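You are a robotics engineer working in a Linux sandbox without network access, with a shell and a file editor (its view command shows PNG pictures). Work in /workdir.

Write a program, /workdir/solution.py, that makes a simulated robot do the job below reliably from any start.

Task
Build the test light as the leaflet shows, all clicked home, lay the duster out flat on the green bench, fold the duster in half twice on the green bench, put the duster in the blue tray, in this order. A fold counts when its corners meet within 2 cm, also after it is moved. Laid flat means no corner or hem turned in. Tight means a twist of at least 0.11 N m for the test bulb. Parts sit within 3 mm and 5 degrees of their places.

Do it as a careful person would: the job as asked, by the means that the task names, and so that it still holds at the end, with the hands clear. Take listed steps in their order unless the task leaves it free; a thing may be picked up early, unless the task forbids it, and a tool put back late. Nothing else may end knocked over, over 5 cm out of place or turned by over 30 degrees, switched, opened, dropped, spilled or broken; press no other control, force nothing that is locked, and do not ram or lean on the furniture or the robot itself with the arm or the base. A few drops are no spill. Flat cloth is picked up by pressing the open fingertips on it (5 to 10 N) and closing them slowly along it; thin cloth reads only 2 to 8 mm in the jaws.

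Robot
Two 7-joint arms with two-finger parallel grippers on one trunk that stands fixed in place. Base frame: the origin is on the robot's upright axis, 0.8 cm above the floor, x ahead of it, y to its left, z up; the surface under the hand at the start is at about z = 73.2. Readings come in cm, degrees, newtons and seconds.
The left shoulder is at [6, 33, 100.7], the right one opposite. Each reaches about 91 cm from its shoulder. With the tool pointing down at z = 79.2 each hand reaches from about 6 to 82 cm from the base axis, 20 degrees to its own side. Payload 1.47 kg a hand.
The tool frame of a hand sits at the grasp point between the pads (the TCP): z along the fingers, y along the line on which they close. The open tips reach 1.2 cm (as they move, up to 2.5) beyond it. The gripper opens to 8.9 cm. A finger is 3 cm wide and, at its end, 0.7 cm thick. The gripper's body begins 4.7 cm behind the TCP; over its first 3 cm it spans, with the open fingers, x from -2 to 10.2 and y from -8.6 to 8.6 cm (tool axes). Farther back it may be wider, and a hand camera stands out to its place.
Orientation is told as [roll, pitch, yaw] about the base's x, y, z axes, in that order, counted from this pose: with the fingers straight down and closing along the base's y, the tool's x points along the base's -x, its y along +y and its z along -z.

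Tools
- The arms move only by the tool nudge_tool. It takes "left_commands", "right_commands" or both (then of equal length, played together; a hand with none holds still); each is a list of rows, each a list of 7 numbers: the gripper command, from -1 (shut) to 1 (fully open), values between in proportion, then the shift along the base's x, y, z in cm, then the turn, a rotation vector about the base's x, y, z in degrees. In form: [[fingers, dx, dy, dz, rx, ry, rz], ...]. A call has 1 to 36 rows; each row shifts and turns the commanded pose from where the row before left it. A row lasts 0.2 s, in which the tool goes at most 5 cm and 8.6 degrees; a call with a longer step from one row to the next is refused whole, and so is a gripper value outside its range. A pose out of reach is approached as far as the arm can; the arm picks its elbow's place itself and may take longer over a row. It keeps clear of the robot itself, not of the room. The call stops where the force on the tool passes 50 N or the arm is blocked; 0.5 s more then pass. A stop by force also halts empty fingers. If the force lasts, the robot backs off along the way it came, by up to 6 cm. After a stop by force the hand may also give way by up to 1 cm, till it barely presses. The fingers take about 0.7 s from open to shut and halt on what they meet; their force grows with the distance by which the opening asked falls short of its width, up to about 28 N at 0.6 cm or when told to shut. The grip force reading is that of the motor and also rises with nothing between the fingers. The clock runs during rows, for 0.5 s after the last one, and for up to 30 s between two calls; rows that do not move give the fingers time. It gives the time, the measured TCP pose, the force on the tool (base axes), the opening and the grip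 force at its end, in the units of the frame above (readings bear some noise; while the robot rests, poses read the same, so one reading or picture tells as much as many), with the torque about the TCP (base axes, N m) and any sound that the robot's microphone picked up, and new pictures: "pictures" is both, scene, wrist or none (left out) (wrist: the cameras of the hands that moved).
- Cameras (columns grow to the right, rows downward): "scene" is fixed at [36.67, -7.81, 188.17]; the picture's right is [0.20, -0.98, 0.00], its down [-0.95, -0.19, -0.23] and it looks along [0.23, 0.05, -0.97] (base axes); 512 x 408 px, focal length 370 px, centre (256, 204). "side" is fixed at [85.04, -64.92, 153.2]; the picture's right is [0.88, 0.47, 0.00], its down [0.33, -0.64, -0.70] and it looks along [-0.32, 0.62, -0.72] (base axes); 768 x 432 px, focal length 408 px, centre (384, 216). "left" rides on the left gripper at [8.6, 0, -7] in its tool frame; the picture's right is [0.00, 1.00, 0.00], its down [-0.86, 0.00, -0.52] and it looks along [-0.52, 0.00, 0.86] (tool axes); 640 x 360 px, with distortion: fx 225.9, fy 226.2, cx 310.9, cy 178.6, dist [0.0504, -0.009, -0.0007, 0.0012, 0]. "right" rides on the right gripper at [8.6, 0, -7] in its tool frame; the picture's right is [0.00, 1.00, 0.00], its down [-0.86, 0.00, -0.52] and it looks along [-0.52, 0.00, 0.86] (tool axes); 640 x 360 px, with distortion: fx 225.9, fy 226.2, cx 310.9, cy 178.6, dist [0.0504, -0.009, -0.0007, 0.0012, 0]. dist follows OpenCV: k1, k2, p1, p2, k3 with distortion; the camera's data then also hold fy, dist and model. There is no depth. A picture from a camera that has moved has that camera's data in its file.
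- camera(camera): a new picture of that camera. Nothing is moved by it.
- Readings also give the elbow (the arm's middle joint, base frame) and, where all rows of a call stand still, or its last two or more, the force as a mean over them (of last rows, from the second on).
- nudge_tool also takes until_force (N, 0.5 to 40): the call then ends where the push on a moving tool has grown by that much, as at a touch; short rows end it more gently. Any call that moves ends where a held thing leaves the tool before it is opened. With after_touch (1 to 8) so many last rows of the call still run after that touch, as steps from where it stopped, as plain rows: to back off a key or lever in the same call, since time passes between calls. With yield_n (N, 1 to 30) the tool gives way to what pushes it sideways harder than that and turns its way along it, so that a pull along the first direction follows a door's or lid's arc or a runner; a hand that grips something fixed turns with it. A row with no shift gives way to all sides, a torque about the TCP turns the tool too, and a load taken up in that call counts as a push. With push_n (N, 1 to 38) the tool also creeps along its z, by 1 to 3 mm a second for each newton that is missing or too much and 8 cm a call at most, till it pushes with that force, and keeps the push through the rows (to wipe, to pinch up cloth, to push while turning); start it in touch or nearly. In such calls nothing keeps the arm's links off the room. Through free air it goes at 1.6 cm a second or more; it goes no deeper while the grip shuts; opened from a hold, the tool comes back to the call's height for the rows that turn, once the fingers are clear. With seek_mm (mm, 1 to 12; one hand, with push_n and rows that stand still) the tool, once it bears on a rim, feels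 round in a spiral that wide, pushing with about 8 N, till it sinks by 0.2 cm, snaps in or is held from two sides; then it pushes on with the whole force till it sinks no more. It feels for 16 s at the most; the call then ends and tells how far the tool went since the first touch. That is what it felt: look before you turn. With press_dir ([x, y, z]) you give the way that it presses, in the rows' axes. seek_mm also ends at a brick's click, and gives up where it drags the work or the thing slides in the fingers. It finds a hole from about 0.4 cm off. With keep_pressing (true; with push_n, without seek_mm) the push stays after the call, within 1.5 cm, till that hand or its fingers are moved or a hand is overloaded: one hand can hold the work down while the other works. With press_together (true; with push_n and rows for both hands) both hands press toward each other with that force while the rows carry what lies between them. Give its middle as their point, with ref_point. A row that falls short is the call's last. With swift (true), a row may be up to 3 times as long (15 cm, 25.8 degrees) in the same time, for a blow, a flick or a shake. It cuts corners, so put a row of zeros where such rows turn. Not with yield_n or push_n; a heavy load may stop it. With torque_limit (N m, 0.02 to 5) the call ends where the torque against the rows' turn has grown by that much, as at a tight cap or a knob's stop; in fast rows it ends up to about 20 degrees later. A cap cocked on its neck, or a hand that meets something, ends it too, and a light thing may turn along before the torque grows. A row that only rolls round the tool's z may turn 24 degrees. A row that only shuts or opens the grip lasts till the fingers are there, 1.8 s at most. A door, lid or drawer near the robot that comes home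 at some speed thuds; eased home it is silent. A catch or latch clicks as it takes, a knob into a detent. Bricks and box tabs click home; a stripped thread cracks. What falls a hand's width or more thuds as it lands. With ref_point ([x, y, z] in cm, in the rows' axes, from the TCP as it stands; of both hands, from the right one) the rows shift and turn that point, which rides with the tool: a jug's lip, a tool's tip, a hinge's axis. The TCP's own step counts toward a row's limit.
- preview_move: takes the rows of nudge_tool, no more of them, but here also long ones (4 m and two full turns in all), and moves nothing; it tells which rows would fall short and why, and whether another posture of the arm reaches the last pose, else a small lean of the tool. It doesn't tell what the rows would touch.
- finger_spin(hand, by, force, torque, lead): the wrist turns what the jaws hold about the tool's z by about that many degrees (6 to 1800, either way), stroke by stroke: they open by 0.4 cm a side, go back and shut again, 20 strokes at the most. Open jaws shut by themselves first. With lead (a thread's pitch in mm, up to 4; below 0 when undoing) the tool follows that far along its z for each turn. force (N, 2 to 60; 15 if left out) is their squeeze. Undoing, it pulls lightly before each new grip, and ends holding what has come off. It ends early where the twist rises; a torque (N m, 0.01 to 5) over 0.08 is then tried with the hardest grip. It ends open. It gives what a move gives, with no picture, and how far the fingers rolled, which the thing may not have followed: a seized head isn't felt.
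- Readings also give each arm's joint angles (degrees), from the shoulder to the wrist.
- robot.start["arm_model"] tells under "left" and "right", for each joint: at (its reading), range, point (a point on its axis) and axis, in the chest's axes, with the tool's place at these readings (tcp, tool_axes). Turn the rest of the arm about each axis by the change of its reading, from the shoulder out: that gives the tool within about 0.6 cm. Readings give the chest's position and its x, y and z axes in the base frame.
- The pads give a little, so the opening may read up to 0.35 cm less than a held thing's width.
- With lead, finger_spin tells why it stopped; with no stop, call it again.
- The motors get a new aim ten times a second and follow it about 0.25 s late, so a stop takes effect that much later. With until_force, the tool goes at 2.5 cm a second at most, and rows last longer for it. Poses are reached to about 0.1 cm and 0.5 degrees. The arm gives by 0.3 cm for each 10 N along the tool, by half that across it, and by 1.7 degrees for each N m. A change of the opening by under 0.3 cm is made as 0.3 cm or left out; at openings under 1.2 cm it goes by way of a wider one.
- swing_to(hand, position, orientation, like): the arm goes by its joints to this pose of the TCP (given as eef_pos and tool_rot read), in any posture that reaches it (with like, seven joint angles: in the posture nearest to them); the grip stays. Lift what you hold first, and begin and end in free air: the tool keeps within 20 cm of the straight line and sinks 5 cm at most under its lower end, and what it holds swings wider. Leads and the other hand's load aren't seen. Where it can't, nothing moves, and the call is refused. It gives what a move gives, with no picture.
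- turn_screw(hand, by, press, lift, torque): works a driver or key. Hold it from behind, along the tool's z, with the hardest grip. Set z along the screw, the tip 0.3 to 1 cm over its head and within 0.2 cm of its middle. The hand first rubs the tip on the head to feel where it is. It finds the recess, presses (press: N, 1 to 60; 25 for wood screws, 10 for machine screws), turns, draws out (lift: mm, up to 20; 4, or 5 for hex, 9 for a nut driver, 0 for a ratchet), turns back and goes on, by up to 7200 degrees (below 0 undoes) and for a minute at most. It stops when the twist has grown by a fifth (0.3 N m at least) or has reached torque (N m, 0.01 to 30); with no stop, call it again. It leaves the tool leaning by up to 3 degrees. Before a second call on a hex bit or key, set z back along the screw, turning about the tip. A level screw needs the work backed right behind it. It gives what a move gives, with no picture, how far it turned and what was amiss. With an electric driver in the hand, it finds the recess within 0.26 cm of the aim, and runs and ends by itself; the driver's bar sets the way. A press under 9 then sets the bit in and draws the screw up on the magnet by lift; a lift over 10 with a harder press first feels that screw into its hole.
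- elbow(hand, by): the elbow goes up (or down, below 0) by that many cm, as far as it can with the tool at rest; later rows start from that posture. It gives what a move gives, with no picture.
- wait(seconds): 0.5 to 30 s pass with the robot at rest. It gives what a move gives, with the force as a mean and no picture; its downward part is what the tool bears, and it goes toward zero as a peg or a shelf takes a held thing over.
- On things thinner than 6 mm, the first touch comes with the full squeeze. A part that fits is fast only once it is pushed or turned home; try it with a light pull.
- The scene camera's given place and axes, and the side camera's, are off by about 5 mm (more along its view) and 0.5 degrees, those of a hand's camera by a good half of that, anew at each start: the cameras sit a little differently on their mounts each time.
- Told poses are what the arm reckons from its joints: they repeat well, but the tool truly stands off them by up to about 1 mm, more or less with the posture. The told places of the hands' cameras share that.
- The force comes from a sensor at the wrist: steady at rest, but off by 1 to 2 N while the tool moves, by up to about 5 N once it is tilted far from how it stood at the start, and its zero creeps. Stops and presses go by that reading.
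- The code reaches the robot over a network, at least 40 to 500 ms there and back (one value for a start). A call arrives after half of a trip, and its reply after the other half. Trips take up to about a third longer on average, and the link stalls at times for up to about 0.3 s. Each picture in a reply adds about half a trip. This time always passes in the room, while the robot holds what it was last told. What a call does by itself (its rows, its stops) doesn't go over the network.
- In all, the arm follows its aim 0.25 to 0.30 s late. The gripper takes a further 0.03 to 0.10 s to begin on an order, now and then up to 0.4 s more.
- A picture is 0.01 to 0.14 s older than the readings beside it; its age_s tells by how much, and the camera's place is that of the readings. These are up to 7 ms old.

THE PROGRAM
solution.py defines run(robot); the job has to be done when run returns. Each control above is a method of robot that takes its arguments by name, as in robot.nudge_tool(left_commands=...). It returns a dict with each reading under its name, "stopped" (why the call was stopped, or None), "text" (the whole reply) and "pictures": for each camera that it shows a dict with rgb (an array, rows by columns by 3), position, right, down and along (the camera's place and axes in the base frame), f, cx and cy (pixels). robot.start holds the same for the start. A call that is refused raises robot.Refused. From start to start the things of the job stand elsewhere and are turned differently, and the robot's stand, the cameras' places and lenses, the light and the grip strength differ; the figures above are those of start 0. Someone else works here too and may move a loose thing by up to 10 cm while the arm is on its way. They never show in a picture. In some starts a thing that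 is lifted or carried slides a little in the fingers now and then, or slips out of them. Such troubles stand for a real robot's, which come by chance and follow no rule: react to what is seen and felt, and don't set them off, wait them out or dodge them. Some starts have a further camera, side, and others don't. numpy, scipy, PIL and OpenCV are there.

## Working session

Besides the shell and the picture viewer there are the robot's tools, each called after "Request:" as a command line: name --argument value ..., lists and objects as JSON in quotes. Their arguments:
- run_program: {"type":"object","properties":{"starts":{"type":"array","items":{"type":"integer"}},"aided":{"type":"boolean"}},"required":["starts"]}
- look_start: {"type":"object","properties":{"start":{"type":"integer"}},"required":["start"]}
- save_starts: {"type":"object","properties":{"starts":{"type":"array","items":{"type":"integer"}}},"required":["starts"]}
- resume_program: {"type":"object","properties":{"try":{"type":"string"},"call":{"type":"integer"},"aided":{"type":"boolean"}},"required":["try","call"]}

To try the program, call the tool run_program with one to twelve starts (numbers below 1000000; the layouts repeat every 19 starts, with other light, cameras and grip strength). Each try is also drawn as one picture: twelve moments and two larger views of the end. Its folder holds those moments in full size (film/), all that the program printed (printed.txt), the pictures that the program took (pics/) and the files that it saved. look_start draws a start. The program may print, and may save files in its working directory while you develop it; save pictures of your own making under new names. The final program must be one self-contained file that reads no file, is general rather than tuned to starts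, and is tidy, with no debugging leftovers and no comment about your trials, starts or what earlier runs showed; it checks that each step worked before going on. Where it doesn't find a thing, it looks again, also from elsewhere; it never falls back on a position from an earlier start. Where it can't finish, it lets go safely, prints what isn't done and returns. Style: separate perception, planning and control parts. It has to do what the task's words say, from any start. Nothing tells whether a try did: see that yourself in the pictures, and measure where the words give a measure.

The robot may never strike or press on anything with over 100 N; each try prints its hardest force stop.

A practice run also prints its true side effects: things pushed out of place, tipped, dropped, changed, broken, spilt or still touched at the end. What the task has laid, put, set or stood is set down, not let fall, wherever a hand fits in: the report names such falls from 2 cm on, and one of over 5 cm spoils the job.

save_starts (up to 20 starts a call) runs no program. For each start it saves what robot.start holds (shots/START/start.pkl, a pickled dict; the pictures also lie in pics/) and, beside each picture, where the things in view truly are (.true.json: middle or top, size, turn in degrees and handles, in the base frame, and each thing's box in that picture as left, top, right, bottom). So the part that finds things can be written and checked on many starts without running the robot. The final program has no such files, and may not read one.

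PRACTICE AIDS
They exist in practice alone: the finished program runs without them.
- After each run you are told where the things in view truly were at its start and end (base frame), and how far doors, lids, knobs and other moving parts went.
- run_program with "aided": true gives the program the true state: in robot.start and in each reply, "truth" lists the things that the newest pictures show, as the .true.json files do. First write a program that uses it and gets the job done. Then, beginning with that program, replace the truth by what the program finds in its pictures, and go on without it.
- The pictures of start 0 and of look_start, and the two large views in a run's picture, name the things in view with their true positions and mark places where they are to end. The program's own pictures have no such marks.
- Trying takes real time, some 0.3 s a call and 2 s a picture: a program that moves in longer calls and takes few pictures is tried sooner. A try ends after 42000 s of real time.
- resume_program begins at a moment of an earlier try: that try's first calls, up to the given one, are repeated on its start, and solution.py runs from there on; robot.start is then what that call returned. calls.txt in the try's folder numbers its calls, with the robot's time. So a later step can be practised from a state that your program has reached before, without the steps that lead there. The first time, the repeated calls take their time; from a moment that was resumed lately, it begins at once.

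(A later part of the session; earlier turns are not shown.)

```bash
cd /workdir && wc -l src/*.py dev/*.py && cat build.sh && cat src/80_duster.py
```

```text
   113 src/00_head.py
   175 src/10_models.py
   118 src/20_view.py
    65 src/24_board.py
    90 src/26_parts.py
    92 src/28_bench.py
    81 src/30_cloth.py
    62 src/40_arm.py
   158 src/45_space.py
   219 src/50_grasp.py
   243 src/55_fold.py
   264 src/60_hand.py
    96 src/70_cell.py
   257 src/75_build.py
   190 src/80_duster.py
    26 src/90_run.py
    10 dev/a1.py
    27 dev/base0.py
     5 dev/c1.py
    24 dev/cal0.py
   167 dev/ch.py
   115 dev/cl0.py
    10 dev/crops.py
    36 dev/e1.py
    28 dev/e2.py
    15 dev/e3.py
    22 dev/e3h.py
    14 dev/e4.py
     7 dev/e5.py
    12 dev/e6.py
     9 dev/e7.py
    22 dev/e8.py
     8 dev/ed.py
    14 dev/edge.py
    13 dev/f1tab.py
    16 dev/f2tab.py
    86 dev/fake.py
    15 dev/flip0.py
    22 dev/flip1.py
    22 dev/fold0.py
    13 dev/fold1.py
     7 dev/force.py
     9 dev/held.py
    56 dev/hooks.py
     4 dev/j.py
    27 dev/kin0.py
     6 dev/last2.py
    19 dev/lay.py
  2305 dev/lib.py
    32 dev/mid.py
    14 dev/mont.py
    11 dev/pic.py
    20 dev/pv.py
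    21 dev/reach2.py
    57 dev/scoop.py
    11 dev/shots.py
     9 dev/st.py
    30 dev/steps.py
    11 dev/t1.py
    17 dev/t2.py
    22 dev/t3.py
    13 dev/t_hh.py
    14 dev/t_near.py
     4 dev/tile.py
     6 dev/tops.py
    88 dev/trace.py
     1 dev/v.py
    40 dev/v098.py
     3 dev/v105.py
     9 dev/v110.py
    14 dev/w1.py
    14 dev/w2.py
    11 dev/why1.py
     7 dev/why2.py
     6 dev/why3.py
     8 dev/why4.py
    12 dev/why5.py
    34 dev/x1.py
    10 dev/y.py
    26 dev/y1.py
  5989 total
#!/bin/bash
cd /workdir
if [ $# -eq 0 ]; then cat src/*.py > solution.py; else cat src/*.py dev/hooks.py "$@" > solution.py; fi
cat src/*.py dev/hooks.py > dev/lib.py
python -m py_compile solution.py
class Folder:
    """Lays the duster out flat, folds it twice and puts it in the tray. It looks at the duster before each step."""

    TUGS = np.array([(1, 1), (-1, -1), (1, -1), (-1, 1)])

    def __init__(self, cell):
        self.cell, self.scene, self.hand = cell, cell.scene, cell.use(cell.left)
        self.folds, self.tugs, self.lifts = [], 0, 0
        self.survey()
        self.place = self.last_seen = np.array([self.scene.low[0] + 21, (self.scene.tray[1, 3] - 1) / 2])

    def survey(self):
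        """Looks over the bench between the board and the wall."""
        views, wall = [], self.scene.high[1]
        for x, y in ((0, 8), (14, 27), (-10, 30), (-3, wall - 15), (8, wall - 20), (-12, wall - 20)):
            try:
                views.append(self.cell.look(self.hand, slab(24, 24, 0, 1) + (x, y, 0), 34))
                if len(views) > 3:
                    return self.scene.update_duster_side(views)
            except Mishap as mishap:
                print(f"Looking for the tray: {mishap}.")
        raise Failure("the blue tray is nowhere to be seen")

    def find_tray(self):
        """Looks for the tray where it was, and else all over."""
        try:
            self.scene.update_tray([self.cell.look(self.hand, apply(self.scene.tray, TRAY * 1.15), 32)])
        except Mishap:
            self.survey()

    def finish(self):
        for _ in self.cell.rounds(45):
            try:
                duster = self.look()
                if not is_folded(duster, self.folds):
                    self.folds = []
                    self.spread(duster)
                elif not self.folds:
                    self.fold_first(duster)
                elif len(self.folds) == 1:
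                    self.fold_second(duster)
                else:
                    self.find_tray()
                    if self.is_in_tray(duster.points):
                        return
                    self.stow(duster)
            except Mishap as mishap:
                print(f"The duster: {mishap}; looking again.")
                for hand in self.cell.hands:
                    hand.let_go()
        raise Failure("the duster won't take its shape")

    def is_in_tray(self, places):
        return np.abs(apply(inverse(self.scene.tray), at_height(places, 0))).max() < TRAY_SIDE / 2

    def level(self):
        """The height of the duster's outline."""
        return 0.15 + 0.2 * len(self.folds) + TRAY_FLOOR * self.is_in_tray(self.last_seen)

    def look(self):
        """The duster's whole outline, from above the place where it should be or else from wherever it is found."""
        hand, side = self.cell.use(self.hand), (34, 30, 19)[len(self.folds)]
        elsewhere = iter([self.place, self.scene.tray[:2, 3], (10, 10), (-10, 10), (15, 40)])
        area, views = slab(side, side, 0, 0) + at_height(self.last_seen, 0), []
        for _ in range(9):
            views.append(self.cell.look(hand, area, 5 + side))
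            duster = Outline.find(views, "yellow", self.level(), (self.scene.low[0] - 4, -10), (30, self.scene.high[1]))
            if not duster:
                area = slab(side, side, 0, 0) + at_height(next(elsewhere, self.place), 0)
            elif len(duster.hidden):
                area = at_height(duster.hidden[::8, None] + 2 * self.TUGS, 0).reshape(-1, 3)
            else:
                self.last_seen = duster.middle
                return duster
        raise Failure("the duster is nowhere to be seen")

    def check_unmoved(self, hand, duster):
        hand.rest()
        if not duster.is_seen_in(hand.view(), "yellow", self.level()):
            raise Mishap("it has moved")

    def spread(self, duster):
        """Drags the next corner out; what trails behind it is drawn flat."""
        way = self.TUGS[self.tugs % 4]
        self.tugs += 1
        self.tug(duster, way, self.place + way * (16.5, 13.5))

    def tug(self, duster, way, goal):
        space = self.scene.space()
        self.drag(space, plan_tug(space, self.hand, duster, way, np.maximum(goal, self.scene.low + 1.7)), TUG_OPENING)
        self.last_seen = self.place

    def drag(self, space, poses, opening):
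        """Comes down from the first pose, slides through the next ones under a light push, and goes up to the last."""
        self.hand.travel(space, poses[0], opening)
        Team(self.hand).slide(poses[1:-1, None])
        self.hand.move(raised(self.hand.pose, 2), poses[-1], step=3)

    def fold_first(self, duster):
        """Both hands drag the flat duster to the front edge and lift it. They swing it along briskly, so that its lower end trails."""
        near, inset = duster.corners()[0], CORNER_INSETS[self.lifts % 2]
        self.lifts += 1
        carry = FoldPlanner(self.scene, self.cell.hands).first_fold(length(near[0] - near[1]), inset)
        if not carry:
            raise Mishap("the hands can't reach its corners")
        team, self.cell.parked = Team(*self.cell.hands), []
        presses = [scoop.pressing(at_height(near.mean(0), 0), heading(bearing(near[0] - near[1]) - 90)) for scoop in carry.scoops]
        for hand, pose in zip(team.hands, presses):
            hand.travel(self.scene.space(), raised(pose, 4), TUG_OPENING)
        self.check_unmoved(self.hand, duster)
        team.slide([presses, [scoop.pressing(carry.start, BACK) for scoop in carry.scoops]])
        team.move(raised(team.poses, 2.5))
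        team.move(carry.taking[0], opening=FULL_OPENING)
        self.take_hem(team, carry)
        team.move(*carry.way[:-3], step=2.5)
        team.move(*carry.way[-3:-1], step=4.99)
        team.move(carry.way[-1], step=1.8)
        offsets = self.find_hem(team, carry, DUSTER_SIDE)
        skew = (offsets[0] - offsets[1]) @ carry.along / DUSTER_SIDE
        self.fold_over(team, carry, [offsets.mean(0) + scoop.aside * skew * carry.along for scoop in carry.scoops])

    def fold_second(self, duster):
        planner, lengthwise = FoldPlanner(self.scene, self.cell.hands), duster.axes(self.folds[0])[1]
        carry = self.prepare(duster, planner, planner.second_fold, [lengthwise, -lengthwise])
        if carry:
            team = self.pick_up(duster, carry)
            self.fold_over(team, carry, self.find_hem(team, carry, DUSTER_SIDE / 2).mean(0))

    def stow(self, duster):
        planner = FoldPlanner(self.scene, self.cell.hands)
        carry = self.prepare(duster, planner, planner.stow, [duster.axes(fold)[0] for fold in self.folds])
        if carry:
            team = self.pick_up(duster, carry)
            self.last_seen = self.scene.tray[:2, 3]
            team.glide(carry.landing, Scoop.RELEASE, 1.4)

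    def prepare(self, duster, planner, plan, ways):
        """The planned carry, if a hem juts over the front edge and one of the ways points to the back.

        Else the duster is turned where there is room for that, and slid to the edge.
        """
        angles, ends = -bearing(ways), duster.ends()
        is_ready = np.abs(angles).min() < 5 and abs(planner.edge + 0.2 - ends[0, 0]) < 0.45
        carry = is_ready and plan(ends)
        if not carry:
            space, place = self.scene.space(), planner.scooping_place(plan, length(np.subtract(*duster.ends(ways[0]))))
            is_close = np.abs(angles).min() < 10 and abs(duster.middle[1] - place[1]) < 4
            way = [place] if is_close else [(place[0] + 4, self.place[1]), place + (3, 0), place]
            poses, angle = plan_turn(space, self.hand, duster.middle, way, angles)
            self.drag(space, poses, TURN_OPENING)
            self.folds, self.last_seen = [heading(bearing(fold) + angle) for fold in self.folds], place
        return carry

    def pick_up(self, duster, carry):
        hand = self.cell.use(carry.scoops[0].hand)
        hand.travel(self.scene.space(), carry.taking[0, 0], FULL_OPENING)
        self.check_unmoved(hand, duster)
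        self.take_hem(Team(hand), carry)
        Team(hand).move(*carry.way, step=1.8)
        return Team(hand)

    @staticmethod
    def take_hem(team, carry):
        team.move(carry.taking[1], step=2)
        team.glide(carry.taking[2:], Scoop.OPENINGS[2:], 0.8)
        if min(hand.opening for hand in team.hands) < 0.1:
            raise Mishap("its hem wasn't caught")
        for hand in team.hands:
            hand.raise_elbow()

    @staticmethod
    def find_hem(team, carry, width):
        """How far the left and the right corner of the hem that is on the bench lie from their planned places."""
        team.hands[0].rest()
        views, offsets = [hand.view() for hand in team.hands], []
        for view, side in zip((views[0], views[-1]), heading(bearing(carry.along) + (90, -90)) * np.sign(carry.along[0])):
            place = carry.hem + side * width / 2
            outline = Outline.find([view], "yellow", 0.15, place - 14, place + 14)
            corner = outline and outline.corner_near(place, side - carry.along)
            if corner is None:
                raise Mishap("it doesn't lie as it should")
            offsets.append(corner - place)
        return np.array(offsets)

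    def fold_over(self, team, carry, offsets):
        self.folds.append(carry.along)
        self.last_seen = carry.hem + carry.along * DUSTER_SIDE / 4
        team.glide(pose_of(at_height(offsets, 0)) @ carry.landing, Scoop.RELEASE, 1.4)
```

```bash
cd /workdir && cat src/55_fold.py
```

```text
def cloth_poses(space, hand, tips, attitudes, opening, margin=0.5):
    """The easiest poses that bring the fingertips' lowest edge through the points, or None, and their cost.

    `attitudes` offers an azimuth, a lean and a cost for the whole way.
    Off the surface, the hand leans along its arm where that eases its reach.
    """
    best, lowest, easings = None, np.inf, np.array([0, 8, -8, 16, -16, 26, -26, 38, -38])
    leans = easings[:, None, None] * heading(hand.outward(tips)) * (tips[:, 2:] > 1)
    for azimuth, lean, cost in sorted(attitudes, key=lambda offer: offer[2]):
        if cost >= lowest:
            break
        rotations = np.array([[attitude(azimuth, lean + more) for more in row] for row in leans])
        to_middle = UP * np.abs(rotations[..., 2, :1]) + at_height(lean / max(length(lean), 12), 0)
        poses, chosen = tips_at(tips + PAD_HALF_WIDTH * to_middle, rotations, opening), []
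        costs = space.strain(hand, poses.reshape(-1, 4, 4)).reshape(poses.shape[:2]) / 2 + np.abs(easings)[:, None] / 24
        for station in range(len(tips)) if cost + costs.min(0).sum() < lowest else ():
            choice, effort = space.cheapest(poses[:, station, None], costs[:, station], opening, margin, 1.2, lowest - cost)
            if choice is None:
                break
            chosen, cost = chosen + [poses[choice, station]], cost + effort
        if len(chosen) == len(tips):
            best, lowest = np.array(chosen), cost
    return best, lowest


def plan_tug(space, hand, duster, way, goal):
    """Poses that press on the duster's corner that points that way, and drag it to the goal or as near as is clear."""
    liking = duster.points @ unit(way) + 10 * duster.sharpness
    for _ in range(6):
        index = np.argmax(liking)
        start = duster.points[index] + 1.4 * duster.inward[index]
        liking[length(duster.points - start) < 2.5] = -np.inf
        outward = heading(hand.outward(start))
        attitudes = [(bearing(goal - start) + flip + angle, outward * lean, abs(angle) / 30 + abs(lean) / 8)
                     for flip in (0, 180) for angle in (0, 30, -30, 60, -60, 90) for lean in (0, 12, -12, 24, -24, 36)]
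        for share in (1, 0.9, 0.8, 0.6):
            way_along = np.linspace(start, start + share * (goal - start), 6)
            tips = at_height(way_along[[0, *range(6), -1]], [7] + [PRESS_HEIGHT] * 6 + [7])
            poses, _ = cloth_poses(space, hand, tips, attitudes, TUG_OPENING, margin=0.8)
            if poses is not None:
                return poses[[0, 1, -2, -1]]
    raise Mishap("there is no room to drag it")


def plan_turn(space, hand, middle, way, angles):
    """Poses that press on the duster's middle and slide it along the way, and the angle that they turn it by on the first leg."""
    tips = at_height([middle, middle, *way, way[-1]], [7] + [PRESS_HEIGHT] * (len(way) + 1) + [7])
    offers = []
    for angle, azimuth in itertools.product(angles, range(0, 360, 20)):
        azimuths = azimuth + angle * (np.arange(len(tips)) > 1)
        if keeps_off_stops(hand, tips, azimuths):
            offers.append((tips_at(tips, np.array([attitude(one) for one in azimuths]), TURN_OPENING), angle))
    choice, _ = space.best(hand, [poses for poses, _ in offers], [abs(angle) / 30 for _, angle in offers], TURN_OPENING, 0.5)
    if choice is None:
        raise Mishap("there is no room to turn it")
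    return offers[choice]


def keeps_off_stops(hand, places, azimuths):
    """Whether the wrist can follow the azimuths through the places without unwinding."""
    return np.ptp(np.round((azimuths - hand.outward(places)) / 360)) == 0


def easiest(plans):
    return min(filter(None, plans), key=lambda plan: plan.cost, default=None)


@dataclass
class Scoop:
    """How a hand takes a hem that juts over the bench's front edge, `aside` of its middle, with the camera `facing` left or right.

    The lower finger dips below the edge, meets the hem and turns it up, so that the fingers take all layers by their faces.
    To spare its arm, the hand may dip with a `roll` to the left, and shut with another roll and less of a `lean`.
    """

    hand: object
    aside: float
    facing: int
    roll: float
    last_roll: float
    lean: float
    last_lean: float

    OPENINGS, RELEASE = (8.8, 8.8, 8.8, 8.8, 8.8, 2.6, 1.3, 0, 0), (0, 0, 0, 0, 1.3, 3.6, 3.6)

    def __post_init__(self):
        self.cost = (self.roll ** 2 + self.last_roll ** 2 / 2) / 100 + (20 - self.lean) / 3 + (10 - self.last_lean) / 8

    def poses(self, hem, along, stations, way_up=1, dipping=0):
        """The tool poses for stations: the lower fingertip's run from the hem along the duster, its height, lean and opening."""
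        runs, heights, leans, openings = np.transpose(stations)[..., None]
        left, rolls = way_up * heading(bearing(along) + 90), [self.roll] * dipping + [self.last_roll] * len(runs)
        rotations = np.array([turn(at_height(-way_up * lean * left, 0)) @ attitude(bearing(self.facing * left), roll * left)
                              for lean, roll in zip(leans, rolls)])
        across = rotations[:, :, 1] * np.sign(rotations[0, :2, 1] @ along)
        tips = hem + at_height(runs * along + self.aside * left, 0) + heights * UP
        return tips_at(tips + across * openings / 2, rotations, openings)

    def taking(self, hem, along, onward=()):
        """The poses that take the hem and go on through the runs and heights."""
        dip = min(FULL_OPENING * heading(self.lean)[1] - PAD_HALF_WIDTH * abs(heading(self.roll)[1]) - 0.35, 2)
        touch, edge = dip * heading(self.lean)[1], OVERHANG - 0.3
        runs = -0.8, touch - 0.9, touch + 0.5, edge, edge, 2.65, 2.9, 3.4, 3.5
        heights = 1.6, -dip, -dip, -0.7, 1.3, 1.3, 1.3, 1.3, 1.4
        stations = zip(runs, heights, [max(self.last_lean, 0), *[self.lean] * 3, 14, *[self.last_lean] * 4], self.OPENINGS)
        return self.poses(hem, along, [*stations, *((*station, min(self.last_lean, 0), 0) for station in onward)], dipping=5)

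    def landing(self, hem, along, way_up, lean, approach):
        """The poses that come through the runs and heights, lay the hem down and slip out from under it."""
        runs, heights = (8.3, 4.3, 2.3, 2.1, 0.9, -1.2, -0.5), (8.8, 5, 2.5, 1, 1, 1, 7)
        stations = zip(runs, heights, [0.8 * lean] + [lean] * 5 + [0.7 * lean], self.RELEASE)
        return self.poses(hem, along, [*((*station, 0.6 * lean, 0) for station in approach), *stations], way_up)

    def pressing(self, hem, along):
        """The pose in which the fingertips are about to press on the duster beside its hem."""
        lean = min(self.last_lean, 0)
        return self.poses(hem, along, [(OVERHANG + 1.1, PRESS_HEIGHT - 2.2 * heading(lean)[1], lean, TUG_OPENING)])[0]


def keep_apart(scoops):
    """Whether two hands keep clear of each other while they take a hem."""
    lefts, rights = (scoop.taking((0, 0, 0), BACK)[4::4] for scoop in scoops)
    return all(Space(apply(left, GRIPPER_SKIN), np.inf).clearance([right], 0)[0] > 0.5 for left, right in zip(lefts, rights))


@dataclass
class Carry:
    """How the hands take a hem, their way from there, and how they lay the duster down. Each station has a pose for each hand."""

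    scoops: list
    taking: np.ndarray
    way: np.ndarray
    landing: np.ndarray
    start: np.ndarray
    hem: np.ndarray
    along: np.ndarray
    cost: float


class FoldPlanner:
    """Plans the carries that begin at the bench's front edge, where the arms' stands are in the way.

    An arm throws its elbow out to get through a straight wrist, which is to be avoided beside the wall.
    """

    LEANS = np.array([30, 24, 18, 12, 6])

    def __init__(self, scene, hands):
        self.scene, self.hands, self.edge, self.spaces = scene, hands, scene.low[0] - OVERHANG, {}
        for hand in hands:
            arms = [apply(inverse(hand.frame), (STAND if other is hand else OTHER_ARM) + other.arm.shoulder) for other in hands]
            self.spaces[hand] = scene.space(more=arms)
            self.spaces[hand].straight_wrist_cost = 30 if scene.high[1] - hand.shoulder[1] < 45 else 4

    def room(self, middle, sides):
        """How far a duster with these sides lies from the nearest obstacle."""
        body = grid(middle - np.divide(sides, 2), middle + np.divide(sides, 2), 1)
        return self.spaces[self.hands[0]].tree.query(at_height(body, 0.5))[0].min()

    def scoops(self, hand, y, aside=0):
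        """The easiest ways for the hand to take a hem whose middle is there: one for each facing and roll."""
        is_far = abs(y + aside - hand.shoulder[1]) > 50
        ways = itertools.product((1, -1), (0, 10, -10, 17, -17, 24, -24, 30, -30), (20, 15), (10, 0, -12))
        offers = [Scoop(hand, aside, facing, roll, roll * is_far, *leans) for facing, roll, *leans in ways]
        space, takings, found = self.spaces[hand], np.array([offer.taking((self.edge, y, 0), BACK) for offer in offers]), set()
        poses, which = np.unique(takings.reshape(-1, 4, 4), axis=0, return_inverse=True)
        costs = space.strain(hand, poses)[which.reshape(len(offers), -1)].max(1) + [offer.cost for offer in offers]
        for index in np.argsort(costs)[:np.isfinite(costs).sum()]:
            kind = offers[index].facing, offers[index].roll
            if kind not in found and space.clearance(takings[index], FULL_OPENING).min() > 0.3:
                found.add(kind)
                offers[index].cost = costs[index]
                yield offers[index]

    def best(self, hand, options, costs, opening, lowest=np.inf):
        """The cheapest of the options that the hand can follow, and its cost."""
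        costs = np.where([keeps_off_stops(hand, poses[:, :3, 3], bearing(poses[:, :3, 0])) for poses in options], costs, np.inf)
        choice, cost = self.spaces[hand].best(hand, options, costs, opening, 0.2, 0.6, lowest)
        return (options[0], np.inf) if choice is None else (options[choice], cost)

    def carry(self, scoops, y, along, onward, approach, landings):
        """The easiest carry, or None. The runs and heights of `onward` and `approach` lead from the scoops to the landing.

        Each landing offers a place for the hem, the direction in which the duster lies from there, its way up and a cost.
        """
        start, best = np.array([self.edge, y, 0]), None
        rises = [scoop.taking(start, along, onward) for scoop in scoops]
        effort = sum(self.best(scoop.hand, [rise], scoop.cost, FULL_OPENING)[1] for scoop, rise in zip(scoops, rises))
        for hem, way, way_up, cost in sorted(landings, key=lambda landing: landing[3]):
            paths, cost, lowest = [], cost + effort + 1 - way_up * way @ along, best.cost if best else np.inf
            for scoop, rise in zip(scoops, rises):
                if cost < lowest:
                    falls = [scoop.landing(hem, way, way_up, lean, approach) for lean in self.LEANS]
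                    options = [np.concatenate([scoop.hand.way(rise[-1], fall[0], 9, 48)[11:-1:12], fall]) for fall in falls]
                    fall, cost = self.best(scoop.hand, options, cost + (30 - self.LEANS) ** 2 / 50, Scoop.RELEASE[-1], lowest)
                    paths.append(np.concatenate([rise, fall[3:]]))
            if cost < lowest:
                legs = np.split(np.stack(paths, 1), [len(Scoop.OPENINGS), -len(Scoop.RELEASE)])
                best = Carry(scoops, *legs, start, hem[:2], way, cost)
        return best

    def first_fold(self, width, inset):
        """Both hands let the duster hang from its near corners, lay its lower half down and bring their hem back over it."""
        limits = BOARD_SIZE[1] / 2 + width / 2 + 0.8, apply(self.scene.tray, TRAY)[:, 1].min() - width / 2 - 0.8
        hang, landings, carries = DUSTER_SIDE - GRIP_DEPTH, [], []
        approach = np.array([(0, 2.8), (0, 1.5), (4, -0.8), (8, -3.7), (15.5, -12.5)]) + (-HEM_RUN, hang)
        for way_up, depth, aside in itertools.product((1, -1), (10, 13, 16, 20, 24, 28), (0, -2, 2)):
            middle = np.array([self.scene.low[0] + depth, np.mean(limits) + aside])
            if self.room(middle, (width / 2 + 2, width)) > 0.5:
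                landings.append((at_height(middle - way_up * BACK * width / 4, 0), way_up * BACK, way_up, depth / 8 + abs(aside)))
        for y in np.linspace(*limits, 3):
            pairs = itertools.product(self.scoops(self.hands[0], y, width / 2 - inset), self.scoops(self.hands[1], y, inset - width / 2))
            for pair in itertools.islice(filter(keep_apart, sorted(pairs, key=lambda pair: pair[0].cost + pair[1].cost)), 2):
                carries.append(self.carry(pair, y, BACK, [(7, 4), (12, 10)], approach, landings))
        return easiest(carries)

    def second_fold(self, ends):
        """One hand takes the strip's near end over to its far end. If that is far off, it draws the strip nearer as it rises."""
        back = unit(ends[0] - ends[1])
        scoops = [scoop for hand in self.hands for scoop in itertools.islice(self.scoops(hand, ends[0, 1]), 2)]
        return easiest(self.carry([scoop], ends[0, 1], -back, [(5.4 - pull / 2, 5), (8.5 - pull, 10), (13.7 - pull, 10.5)], [],
                                  [(at_height(ends[1] + max(pull - 2.3, 0) * back, 0), back, -1, pull ** 2 / 30)])
                       for scoop in scoops for pull in (0, 6, 10, 14))

    def stow(self, ends):
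        """The hand beside the tray lays the folded duster in it with its crease first. Turning it over would shift its layers."""
        hand, tray, size = self.hands[0], self.scene.tray, DUSTER_SIDE / 2
        landings = [(at_height(tray[:2, 3] - (size / 2 - 1.3) * way, TRAY_FLOOR), way, way_up, 8 * (1 - way_up))
                    for way in heading(bearing(tray[:3, 0]) + np.arange(0, 360, 90)) for way_up in (1, -1)]
        return easiest(self.carry([scoop], ends[0, 1], unit(ends[1] - ends[0]), [(5.4, 5), (9, 10), (size, 17)], [(size, 17), (size, 13)],
                                  landings) for scoop in itertools.islice(self.scoops(hand, ends[0, 1]), 2))

    def scooping_place(self, plan, size):
        """Where at the front edge the plan is easiest to carry out, for a duster of that length, even if it lies a little aside."""
        ys, costs = np.arange(0, self.scene.tray[1, 3], 2), []
        places = np.stack([np.full_like(ys, self.edge + size / 2), ys], 1)
        for place in places:
            is_free = self.room(place, (size, DUSTER_SIDE / 2)) > 0.7
            carry = is_free and plan(place + np.outer((-size / 2, size / 2), BACK))
            costs.append(carry.cost if carry else 50 if is_free else 100)
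        return places[1 + np.argmin(np.convolve(costs + np.abs(ys - ys.mean()) / 8, (1, 3, 1), "valid"))]
```

```bash
cd /workdir && cat src/60_hand.py src/70_cell.py src/90_run.py
```

```text
# ======================================================================================
# Control
# ======================================================================================


class Link:
    """The connection to the robot; it keeps the newest readings and the sounds of catches."""

    def __init__(self, robot):
        self.robot, self.reading, self.sounds = robot, robot.start, []

    def call(self, name, **arguments):
        try:
            reply = getattr(self.robot, name)(**arguments)
        except self.robot.Refused as refusal:
            raise Refusal(f"{name} was refused: {refusal}") from None
        if "left_eef_pos" in reply:
            self.reading = reply
        heard = " ".join(line for line in reply["text"].splitlines() if line.startswith("heard"))
        self.sounds += re.findall("snap|pop", heard.replace("click", "snap"))
        return reply


class Team:
    """One hand, or both in step. Stations and rows are lists with an entry for each hand."""

    def __init__(self, *hands):
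        self.hands, self.link = hands, hands[0].link

    @property
    def poses(self):
        return np.array([hand.pose for hand in self.hands])

    def play(self, rows, push=0, **options):
        """Plays the rows, pressing down with that push, and tells why they were stopped, if they were."""
        if push:
            options.update(push_n=push, press_dir=[0, 0, -1])
        for first in range(0, len(rows), 36):
            commands = {f"{hand.side}_commands": list(own) for hand, own in zip(self.hands, zip(*rows[first:first + 36]))}
            stop = self.link.call("nudge_tool", **commands, **options)["stopped"]
            for hand in self.hands if stop or push else ():
                hand.commanded = None
            if stop:
                return stop
        return ""

    def leg(self, start, end, step, least=1):
        """The stations on the way from one to the next."""
        count = max(len(hand.way(*ends, step, least)) for hand, *ends in zip(self.hands, start, end))
        return list(zip(*(hand.way(*ends, step, count) for hand, *ends in zip(self.hands, start, end))))

    def follow(self, path, openings, **options):
        """Plays a row, with its opening, from each station of the path to the next."""
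        for hand, end in zip(self.hands, path[-1]):
            hand.commanded = hand.frame @ end
        return self.play([[hand.row(*ends, opening) for hand, *ends in zip(self.hands, start, end)]
                          for start, end, opening in zip(path, path[1:], openings)], **options)

    def move(self, *stations, opening=None, step=4.5, **options):
        """Sets the opening, then moves straight through the stations. An unasked stop is a mishap.

        The move goes on if a held thing seems to be lost, since that is also felt when the fingertips leave a surface.
        """
        for _ in range(4):
            path = [[hand.aim for hand in self.hands]] * (1 + any(opening not in (None, hand.asked) for hand in self.hands))
            for station in stations:
                path += self.leg(path[-1], station, step)
            stop = self.follow(path, [opening] * len(path), **options)
            if "left the tool" not in stop:
                break
            misses = length((path - self.poses)[..., :3, 3]).sum(1)
            stations = path[np.argmin(misses[:-1]) + 1:]
        if stop and not ("until_force" in options and "asked" in stop):
            raise Mishap(stop)
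        return stop

    def glide(self, stations, openings, step):
        """Moves straight through the stations, while the fingers pass smoothly through an opening for each."""
        path, widths = [[hand.aim for hand in self.hands]], [self.hands[0].asked]
        for station, opening in zip(stations, openings):
            leg = self.leg(path[-1], station, step, max(abs(opening - widths[-1]) / 1.3, 1))
            path, widths = path + leg, widths + list(np.linspace(widths[-1], opening, len(leg) + 1)[1:])
        stop = self.follow(path, widths[1:])
        if stop or length((self.poses - path[-1])[:, :3, 3]).max() > 1:
            raise Mishap(stop or "the arm falls short")

    def slide(self, stations):
        """Comes down to the first station, and slides through the others under a light push."""
        self.move(stations[0], step=2.5)
        path = [stations[0]] * 4 + [poses for start, end in zip(stations, stations[1:]) for poses in self.leg(start, end, 2)]
        self.follow(path, [None] * len(path), push=4)

    def fingers(self, *openings, **options):
        """Drives the fingers through the openings, a row each."""
        return self.play([[hand.row(np.eye(4), np.eye(4), opening) for hand in self.hands] for opening in openings], **options)


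class Hand:
    """Moves one hand and takes pictures with its camera, all in the work frame."""

    def __init__(self, link, side):
        self.link, self.side = link, side
        self.arm = Arm(link.robot.start, side)
        self.frame = np.eye(4)
        self.asked = FULL_OPENING
        self.told_mount = inverse(self.pose) @ View.told_pose(link.robot.start["pictures"][side])
        self.mount = self.told_mount
        self.commanded, self.is_calibrated = None, False
        self.force_zero = self.torque_zero = np.zeros(3)

    def read(self, name):
        return np.array(self.link.reading[f"{self.side}_{name}"])

    @property
    def pose(self):
        rotation = Rotation.from_euler("xyz", self.read("tool_rot"), degrees=True).as_matrix() @ TOOL_DOWN
        return inverse(self.frame) @ pose_of(self.read("eef_pos"), rotation)

    @property
    def aim(self):
        """The pose that the next row starts from."""
        if self.commanded is not None and length(self.commanded[:3, 3] - self.read("eef_pos")) < 0.25:
            return inverse(self.frame) @ self.commanded
        return self.pose

    @property
    def opening(self):
        return float(self.read("gripper_width"))

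    @property
    def shoulder(self):
        return apply(inverse(self.frame), self.arm.shoulder)

    def outward(self, point):
        return bearing(np.asarray(point)[..., :2] - self.shoulder[:2])

    def way(self, start, end, step, least=1):
        """Poses from start to end, turning the wrist the way round that keeps it off its stops."""
        ends = []
        for pose in (start, end):
            (azimuth, lean), middle = azimuth_and_lean(pose), self.outward(pose[:3, 3])
            ends.append(np.r_[pose[:3, 3], middle + wrap(azimuth - middle), lean])
        change = ends[1] - ends[0]
        count = int(np.ceil(max(least, length(change[:3]) / step, (abs(change[3]) + length(change[4:])) / 8.4)))
        return [pose_of(s[:3], attitude(s[3], s[4:])) for s in np.linspace(*ends, count + 1)[1:]]

    def row(self, start, end, opening=None):
        """One row of a move, in the robot's axes."""
        if opening is not None:
            self.asked = opening
        shift = self.frame[:3, :3] @ (end[:3, 3] - start[:3, 3])
        twist = self.frame[:3, :3] @ turn_vector(end[:3, :3] @ start[:3, :3].T)
        return [float(v) for v in (np.clip(2 * self.asked / FULL_OPENING - 1, -1, 1), *shift, *twist)]

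    def move(self, *stations, **options):
        return Team(self).move(*([station] for station in stations), **options)

    def fingers(self, *openings, **options):
        return Team(self).fingers(*openings, **options)

    def nudge(self, shift=(0, 0, 0), twist=(0, 0, 0), count=1, **options):
        """Shifts and turns the commanded pose by so much in all, in `count` rows."""
        step = pose_of(np.divide(shift, count), turn(np.divide(twist, count)))
        if self.commanded is not None:
            before = inverse(self.frame) @ self.commanded
            self.commanded = self.frame @ pose_of(before[:3, 3] + shift, turn(twist) @ before[:3, :3])
        return Team(self).play([[self.row(np.eye(4), step)]] * count, **options)

    def swing(self, pose, posture):
        """Goes to the pose by the joints."""
        target, self.commanded = self.frame @ pose, None
        angles = Rotation.from_matrix(target[:3, :3] @ TOOL_DOWN).as_euler("xyz", degrees=True)
        reply = self.link.call("swing_to", hand=self.side, position=target[:3, 3].tolist(),
                               orientation=angles.tolist(), like=posture.tolist())
        if reply["stopped"]:
            raise Mishap(reply["stopped"])
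        self.commanded = target

    def travel(self, space, goal, opening=None, load=None):
        """Goes to the goal by a way that is clear of the obstacles, and arrives with that opening."""
        try:
            self.follow(space, space.route(self, goal, opening or self.opening, load, direct=True), load)
        except Refusal:
            self.follow(space, space.route(self, goal, opening or self.opening, load, direct=False), load)
        if not np.allclose(self.aim, goal) or opening not in (None, self.asked):
            self.move(goal, opening=opening, step=2.5)

    def follow(self, space, stops, load):
        """Goes up to the first stop and swings on to the others, or goes there straight if the swing is refused."""
        if not np.allclose(stops[0][0], self.aim):
            self.move(stops[0][0], step=3)
        for pose, posture in stops[1:]:
            try:
                self.swing(pose, posture)
            except Refusal:
                straight = self.arm.follow(self.read("joint angles"), self.frame @ np.array(self.way(self.aim, pose, 2)))
                if not space.passable(self, straight, self.opening, 1.2, load):
                    raise
                self.move(pose)
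                if length((self.pose - pose)[:3, 3]) > 1:
                    raise

    def raise_elbow(self):
        """Brings the arm back to its usual posture if it has drifted from it."""
        if abs(self.read("joint angles")[2]) > 15:
            self.link.call("elbow", hand=self.side, by=10)

    def rest(self):
        """Lets the arm settle in free air, and takes the force felt there as zero."""
        self.link.call("wait", seconds=0.5)
        self.force_zero, self.torque_zero = self.read("wrist_force"), self.read("ft_torque")

    @property
    def force(self):
        return (self.read("wrist_force") - self.force_zero) @ self.frame[:3, :3]

    @property
    def twist(self):
        """The torque that resists a clockwise turn."""
        return (self.read("ft_torque") - self.torque_zero)[2]

    def touch(self, pose, beyond, doubt=np.inf, force=3.0, step=0.2):
        """Goes down slowly to the pose and a little beyond, and tells how far above the pose something was touched.

        The force reading wavers in motion, so a touch more than `doubt` above the pose counts only if it repeats.
        """
        before = np.inf
        while True:
            self.move(raised(pose, -beyond), step=step, until_force=force)
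            height = self.pose[2, 3] - pose[2, 3]
            if height < doubt or height > before - 0.1:
                return height
            before = height

    def bear(self, force, until=lambda: False):
        """Pushes straight down with that force, in steps that allow for the arm's give."""
        for _ in range(12):
            felt = self.force
            if until() or abs(force - felt[2]) < 2 and length(felt[:2]) < 2.5:
                return
            arm = self.pose[:3, 3] - self.shoulder
            give = (length(arm[:2]) * UP - arm[2] * unit(arm * [1, 1, 0])) * length(arm[:2]) / ARM_STIFFNESS
            change = np.clip(force - felt[2], -18, 9 if felt[2] < 16 else 4)
            self.nudge(at_height(felt / 30, 0) - give * change, count=3)

    def let_go(self):
        """Sets down whatever the hand may hold, opens it a little and lifts it clear."""
        if self.asked == 0 and self.opening > 0.12:
            self.rest()
            self.touch(raised(self.pose, -self.pose[2, 3]), 0, doubt=0, step=0.5)
            self.fingers(*[self.opening + 1.3] * 2)
        if self.pose[2, 3] < 13:
            self.move(raised(self.pose, 3), step=1)

    def camera_model(self):
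        """The hand's camera in the tool frame, with the fingers open."""
        return View(self.link.robot.start["pictures"][self.side], self.mount, np.eye(4), FULL_OPENING)

    def view(self):
        picture = self.link.call("camera", camera=self.side)["pictures"][self.side]
        tool = inverse(self.frame) @ View.told_pose(picture) @ inverse(self.told_mount)
        return View(picture, tool @ self.mount, tool, self.opening)


class Workcell:
    """Both hands at the bench, with what they have seen of it. One hand works while the other is parked."""

    def __init__(self, link):
        self.link = link
        self.left, self.right = self.hands = Hand(link, "left"), Hand(link, "right")
        self.scene, self.parked = None, []

    def other(self, hand):
        return self.right if hand is self.left else self.left

    def rounds(self, count):
        """Counts the rounds of a step, as long as there is time for the job."""
        for number in range(count):
            if self.link.reading["clock"] > TIME_LIMIT:
                raise Failure("the job takes too long")
            yield number

    def find_bench(self):
        """Finds the board roughly, which sets the work frame, and parks both hands."""
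        for shift in ((0, 0, 0), (-6, 0, 4), (14, 0, 0)):
            for hand in self.hands if any(shift) else ():
                hand.move(shifted(hand.aim, shift))
            picture = self.link.call("camera", camera="scene")["pictures"]["scene"]
            views = [hand.view() for hand in self.hands] + [View(picture, View.told_pose(picture))]
            frame, share = find_board(views, (15, -65), (100, 65), USUAL_BENCH_HEIGHT + np.arange(-3, 4), range(-45, 46, 3), 0.5)
            if share > 0.45:
                break
        else:
            raise Failure("the test light's board is nowhere to be seen")
        for hand, view in zip(self.hands, views):
            hand.frame, view.tool = frame, inverse(frame) @ view.tool
        for view in views:
            view.pose = inverse(frame) @ view.pose
        self.scene = Scene(views)
        for hand in (self.right, self.left):
            self.park(hand)

    def park(self, hand):
        if hand not in self.parked:
            space = self.scene.space()
            hand.travel(space, space.parking(hand))
            self.parked.append(hand)

    def use(self, hand):
        """Gets the other hand out of the way and this one ready."""
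        self.park(self.other(hand))
        self.parked = [self.other(hand)]
        for attempt in range(3):
            if not hand.is_calibrated:
                try:
                    self.calibrate(hand, attempt)
                except Mishap as mishap:
                    print(f"Finding the board with the {hand.side} hand: {mishap}")
        if not hand.is_calibrated:
            raise Failure("the board can't be measured")
        return hand

    def look(self, hand, points, distance, direction=UP, roll=None):
        """A view of the points through the hand's camera."""
        space = self.scene.space()
        hand.travel(space, space.viewpoint(hand, points, distance, direction, roll), FULL_OPENING)
        hand.rest()
        return hand.view()

    def calibrate(self, hand, attempt):
        """Measures the board's place for this hand, and its camera's mount, from two far and five near views."""
        top, outward = BOARD[1::2], hand.outward((0, 0)) + 50 * attempt
        views = [self.look(hand, top * [2, 1.5, 1], 29, roll=-40 + 30 * attempt)]
        board, share = find_board(views, (-22, -28), (22, 28), [0], range(-8, 9), 0.25)
        if share < 0.35:
            raise Mishap("the board isn't where it seemed to be")
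        hand.frame, views[0].tool = hand.frame @ board, inverse(board) @ views[0].tool
        for distance, roll, side, slant in ((28, 40, 180, 0.35), (17, 110, 90, 0.5), (17, 55, 180, 0.5), (17, 0, 0, 0),
                                            (17, -55, -90, 0.5), (17, -110, 180, 0.5)):
            views.append(self.look(hand, top, distance, at_height(heading(outward + side) * slant, 1), roll))
        board, hand.mount = calibrate(views, hand.told_mount)
        hand.frame, hand.is_calibrated = hand.frame @ board, True
        if not self.other(hand).is_calibrated:
            self.other(hand).frame = hand.frame

    def survey(self, hand, wide=False):
        """Looks the bench over for the loose parts and the clutter."""
        xs, ys = ((-13, 3, 18), (-26, -4, 18, 38)) if wide else ((-11, 12), (-9, 15))
        patches = [slab(20, 30, 0, 1) + (x, y, 0) for row, x in enumerate(xs) for y in ys[::1 - 2 * (row % 2)]]
        views = []
        for patch in patches:
            try:
                views.append(self.look(hand, patch, 27))
            except Mishap as mishap:
                print(f"Looking the bench over: {mishap}")
        if not views:
            raise Mishap("the bench can't be looked over")
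        self.scene.update(views, (-30, ys[0] - 17), (xs[-1] + 12, ys[-1] + 17))


def do_job(cell, to_do):
    """Works through the job and strikes each finished step off the list."""
    cell.find_bench()
    for hand in (cell.right, cell.left):
        cell.use(hand)
    builder = Builder(cell)
    for part in KIT:
        builder.fit(part)
        to_do.pop(0)
    Folder(cell).finish()
    to_do.pop(0)


def run(robot):
    cell = Workcell(Link(robot))
    to_do = [f"fit the {part.name}" for part in KIT] + ["lay the duster flat, fold it twice and put it in the tray"]
    try:
        do_job(cell, to_do)
    except (Failure, Mishap) as trouble:
        print(f"Stopped because {trouble}. Not done: {'; '.join(to_do)}.")
    for hand in cell.hands if cell.scene else ():
        try:
            hand.let_go()
            cell.park(hand)
        except Mishap as mishap:
            print(f"The {hand.side} hand isn't parked: {mishap}.")
```

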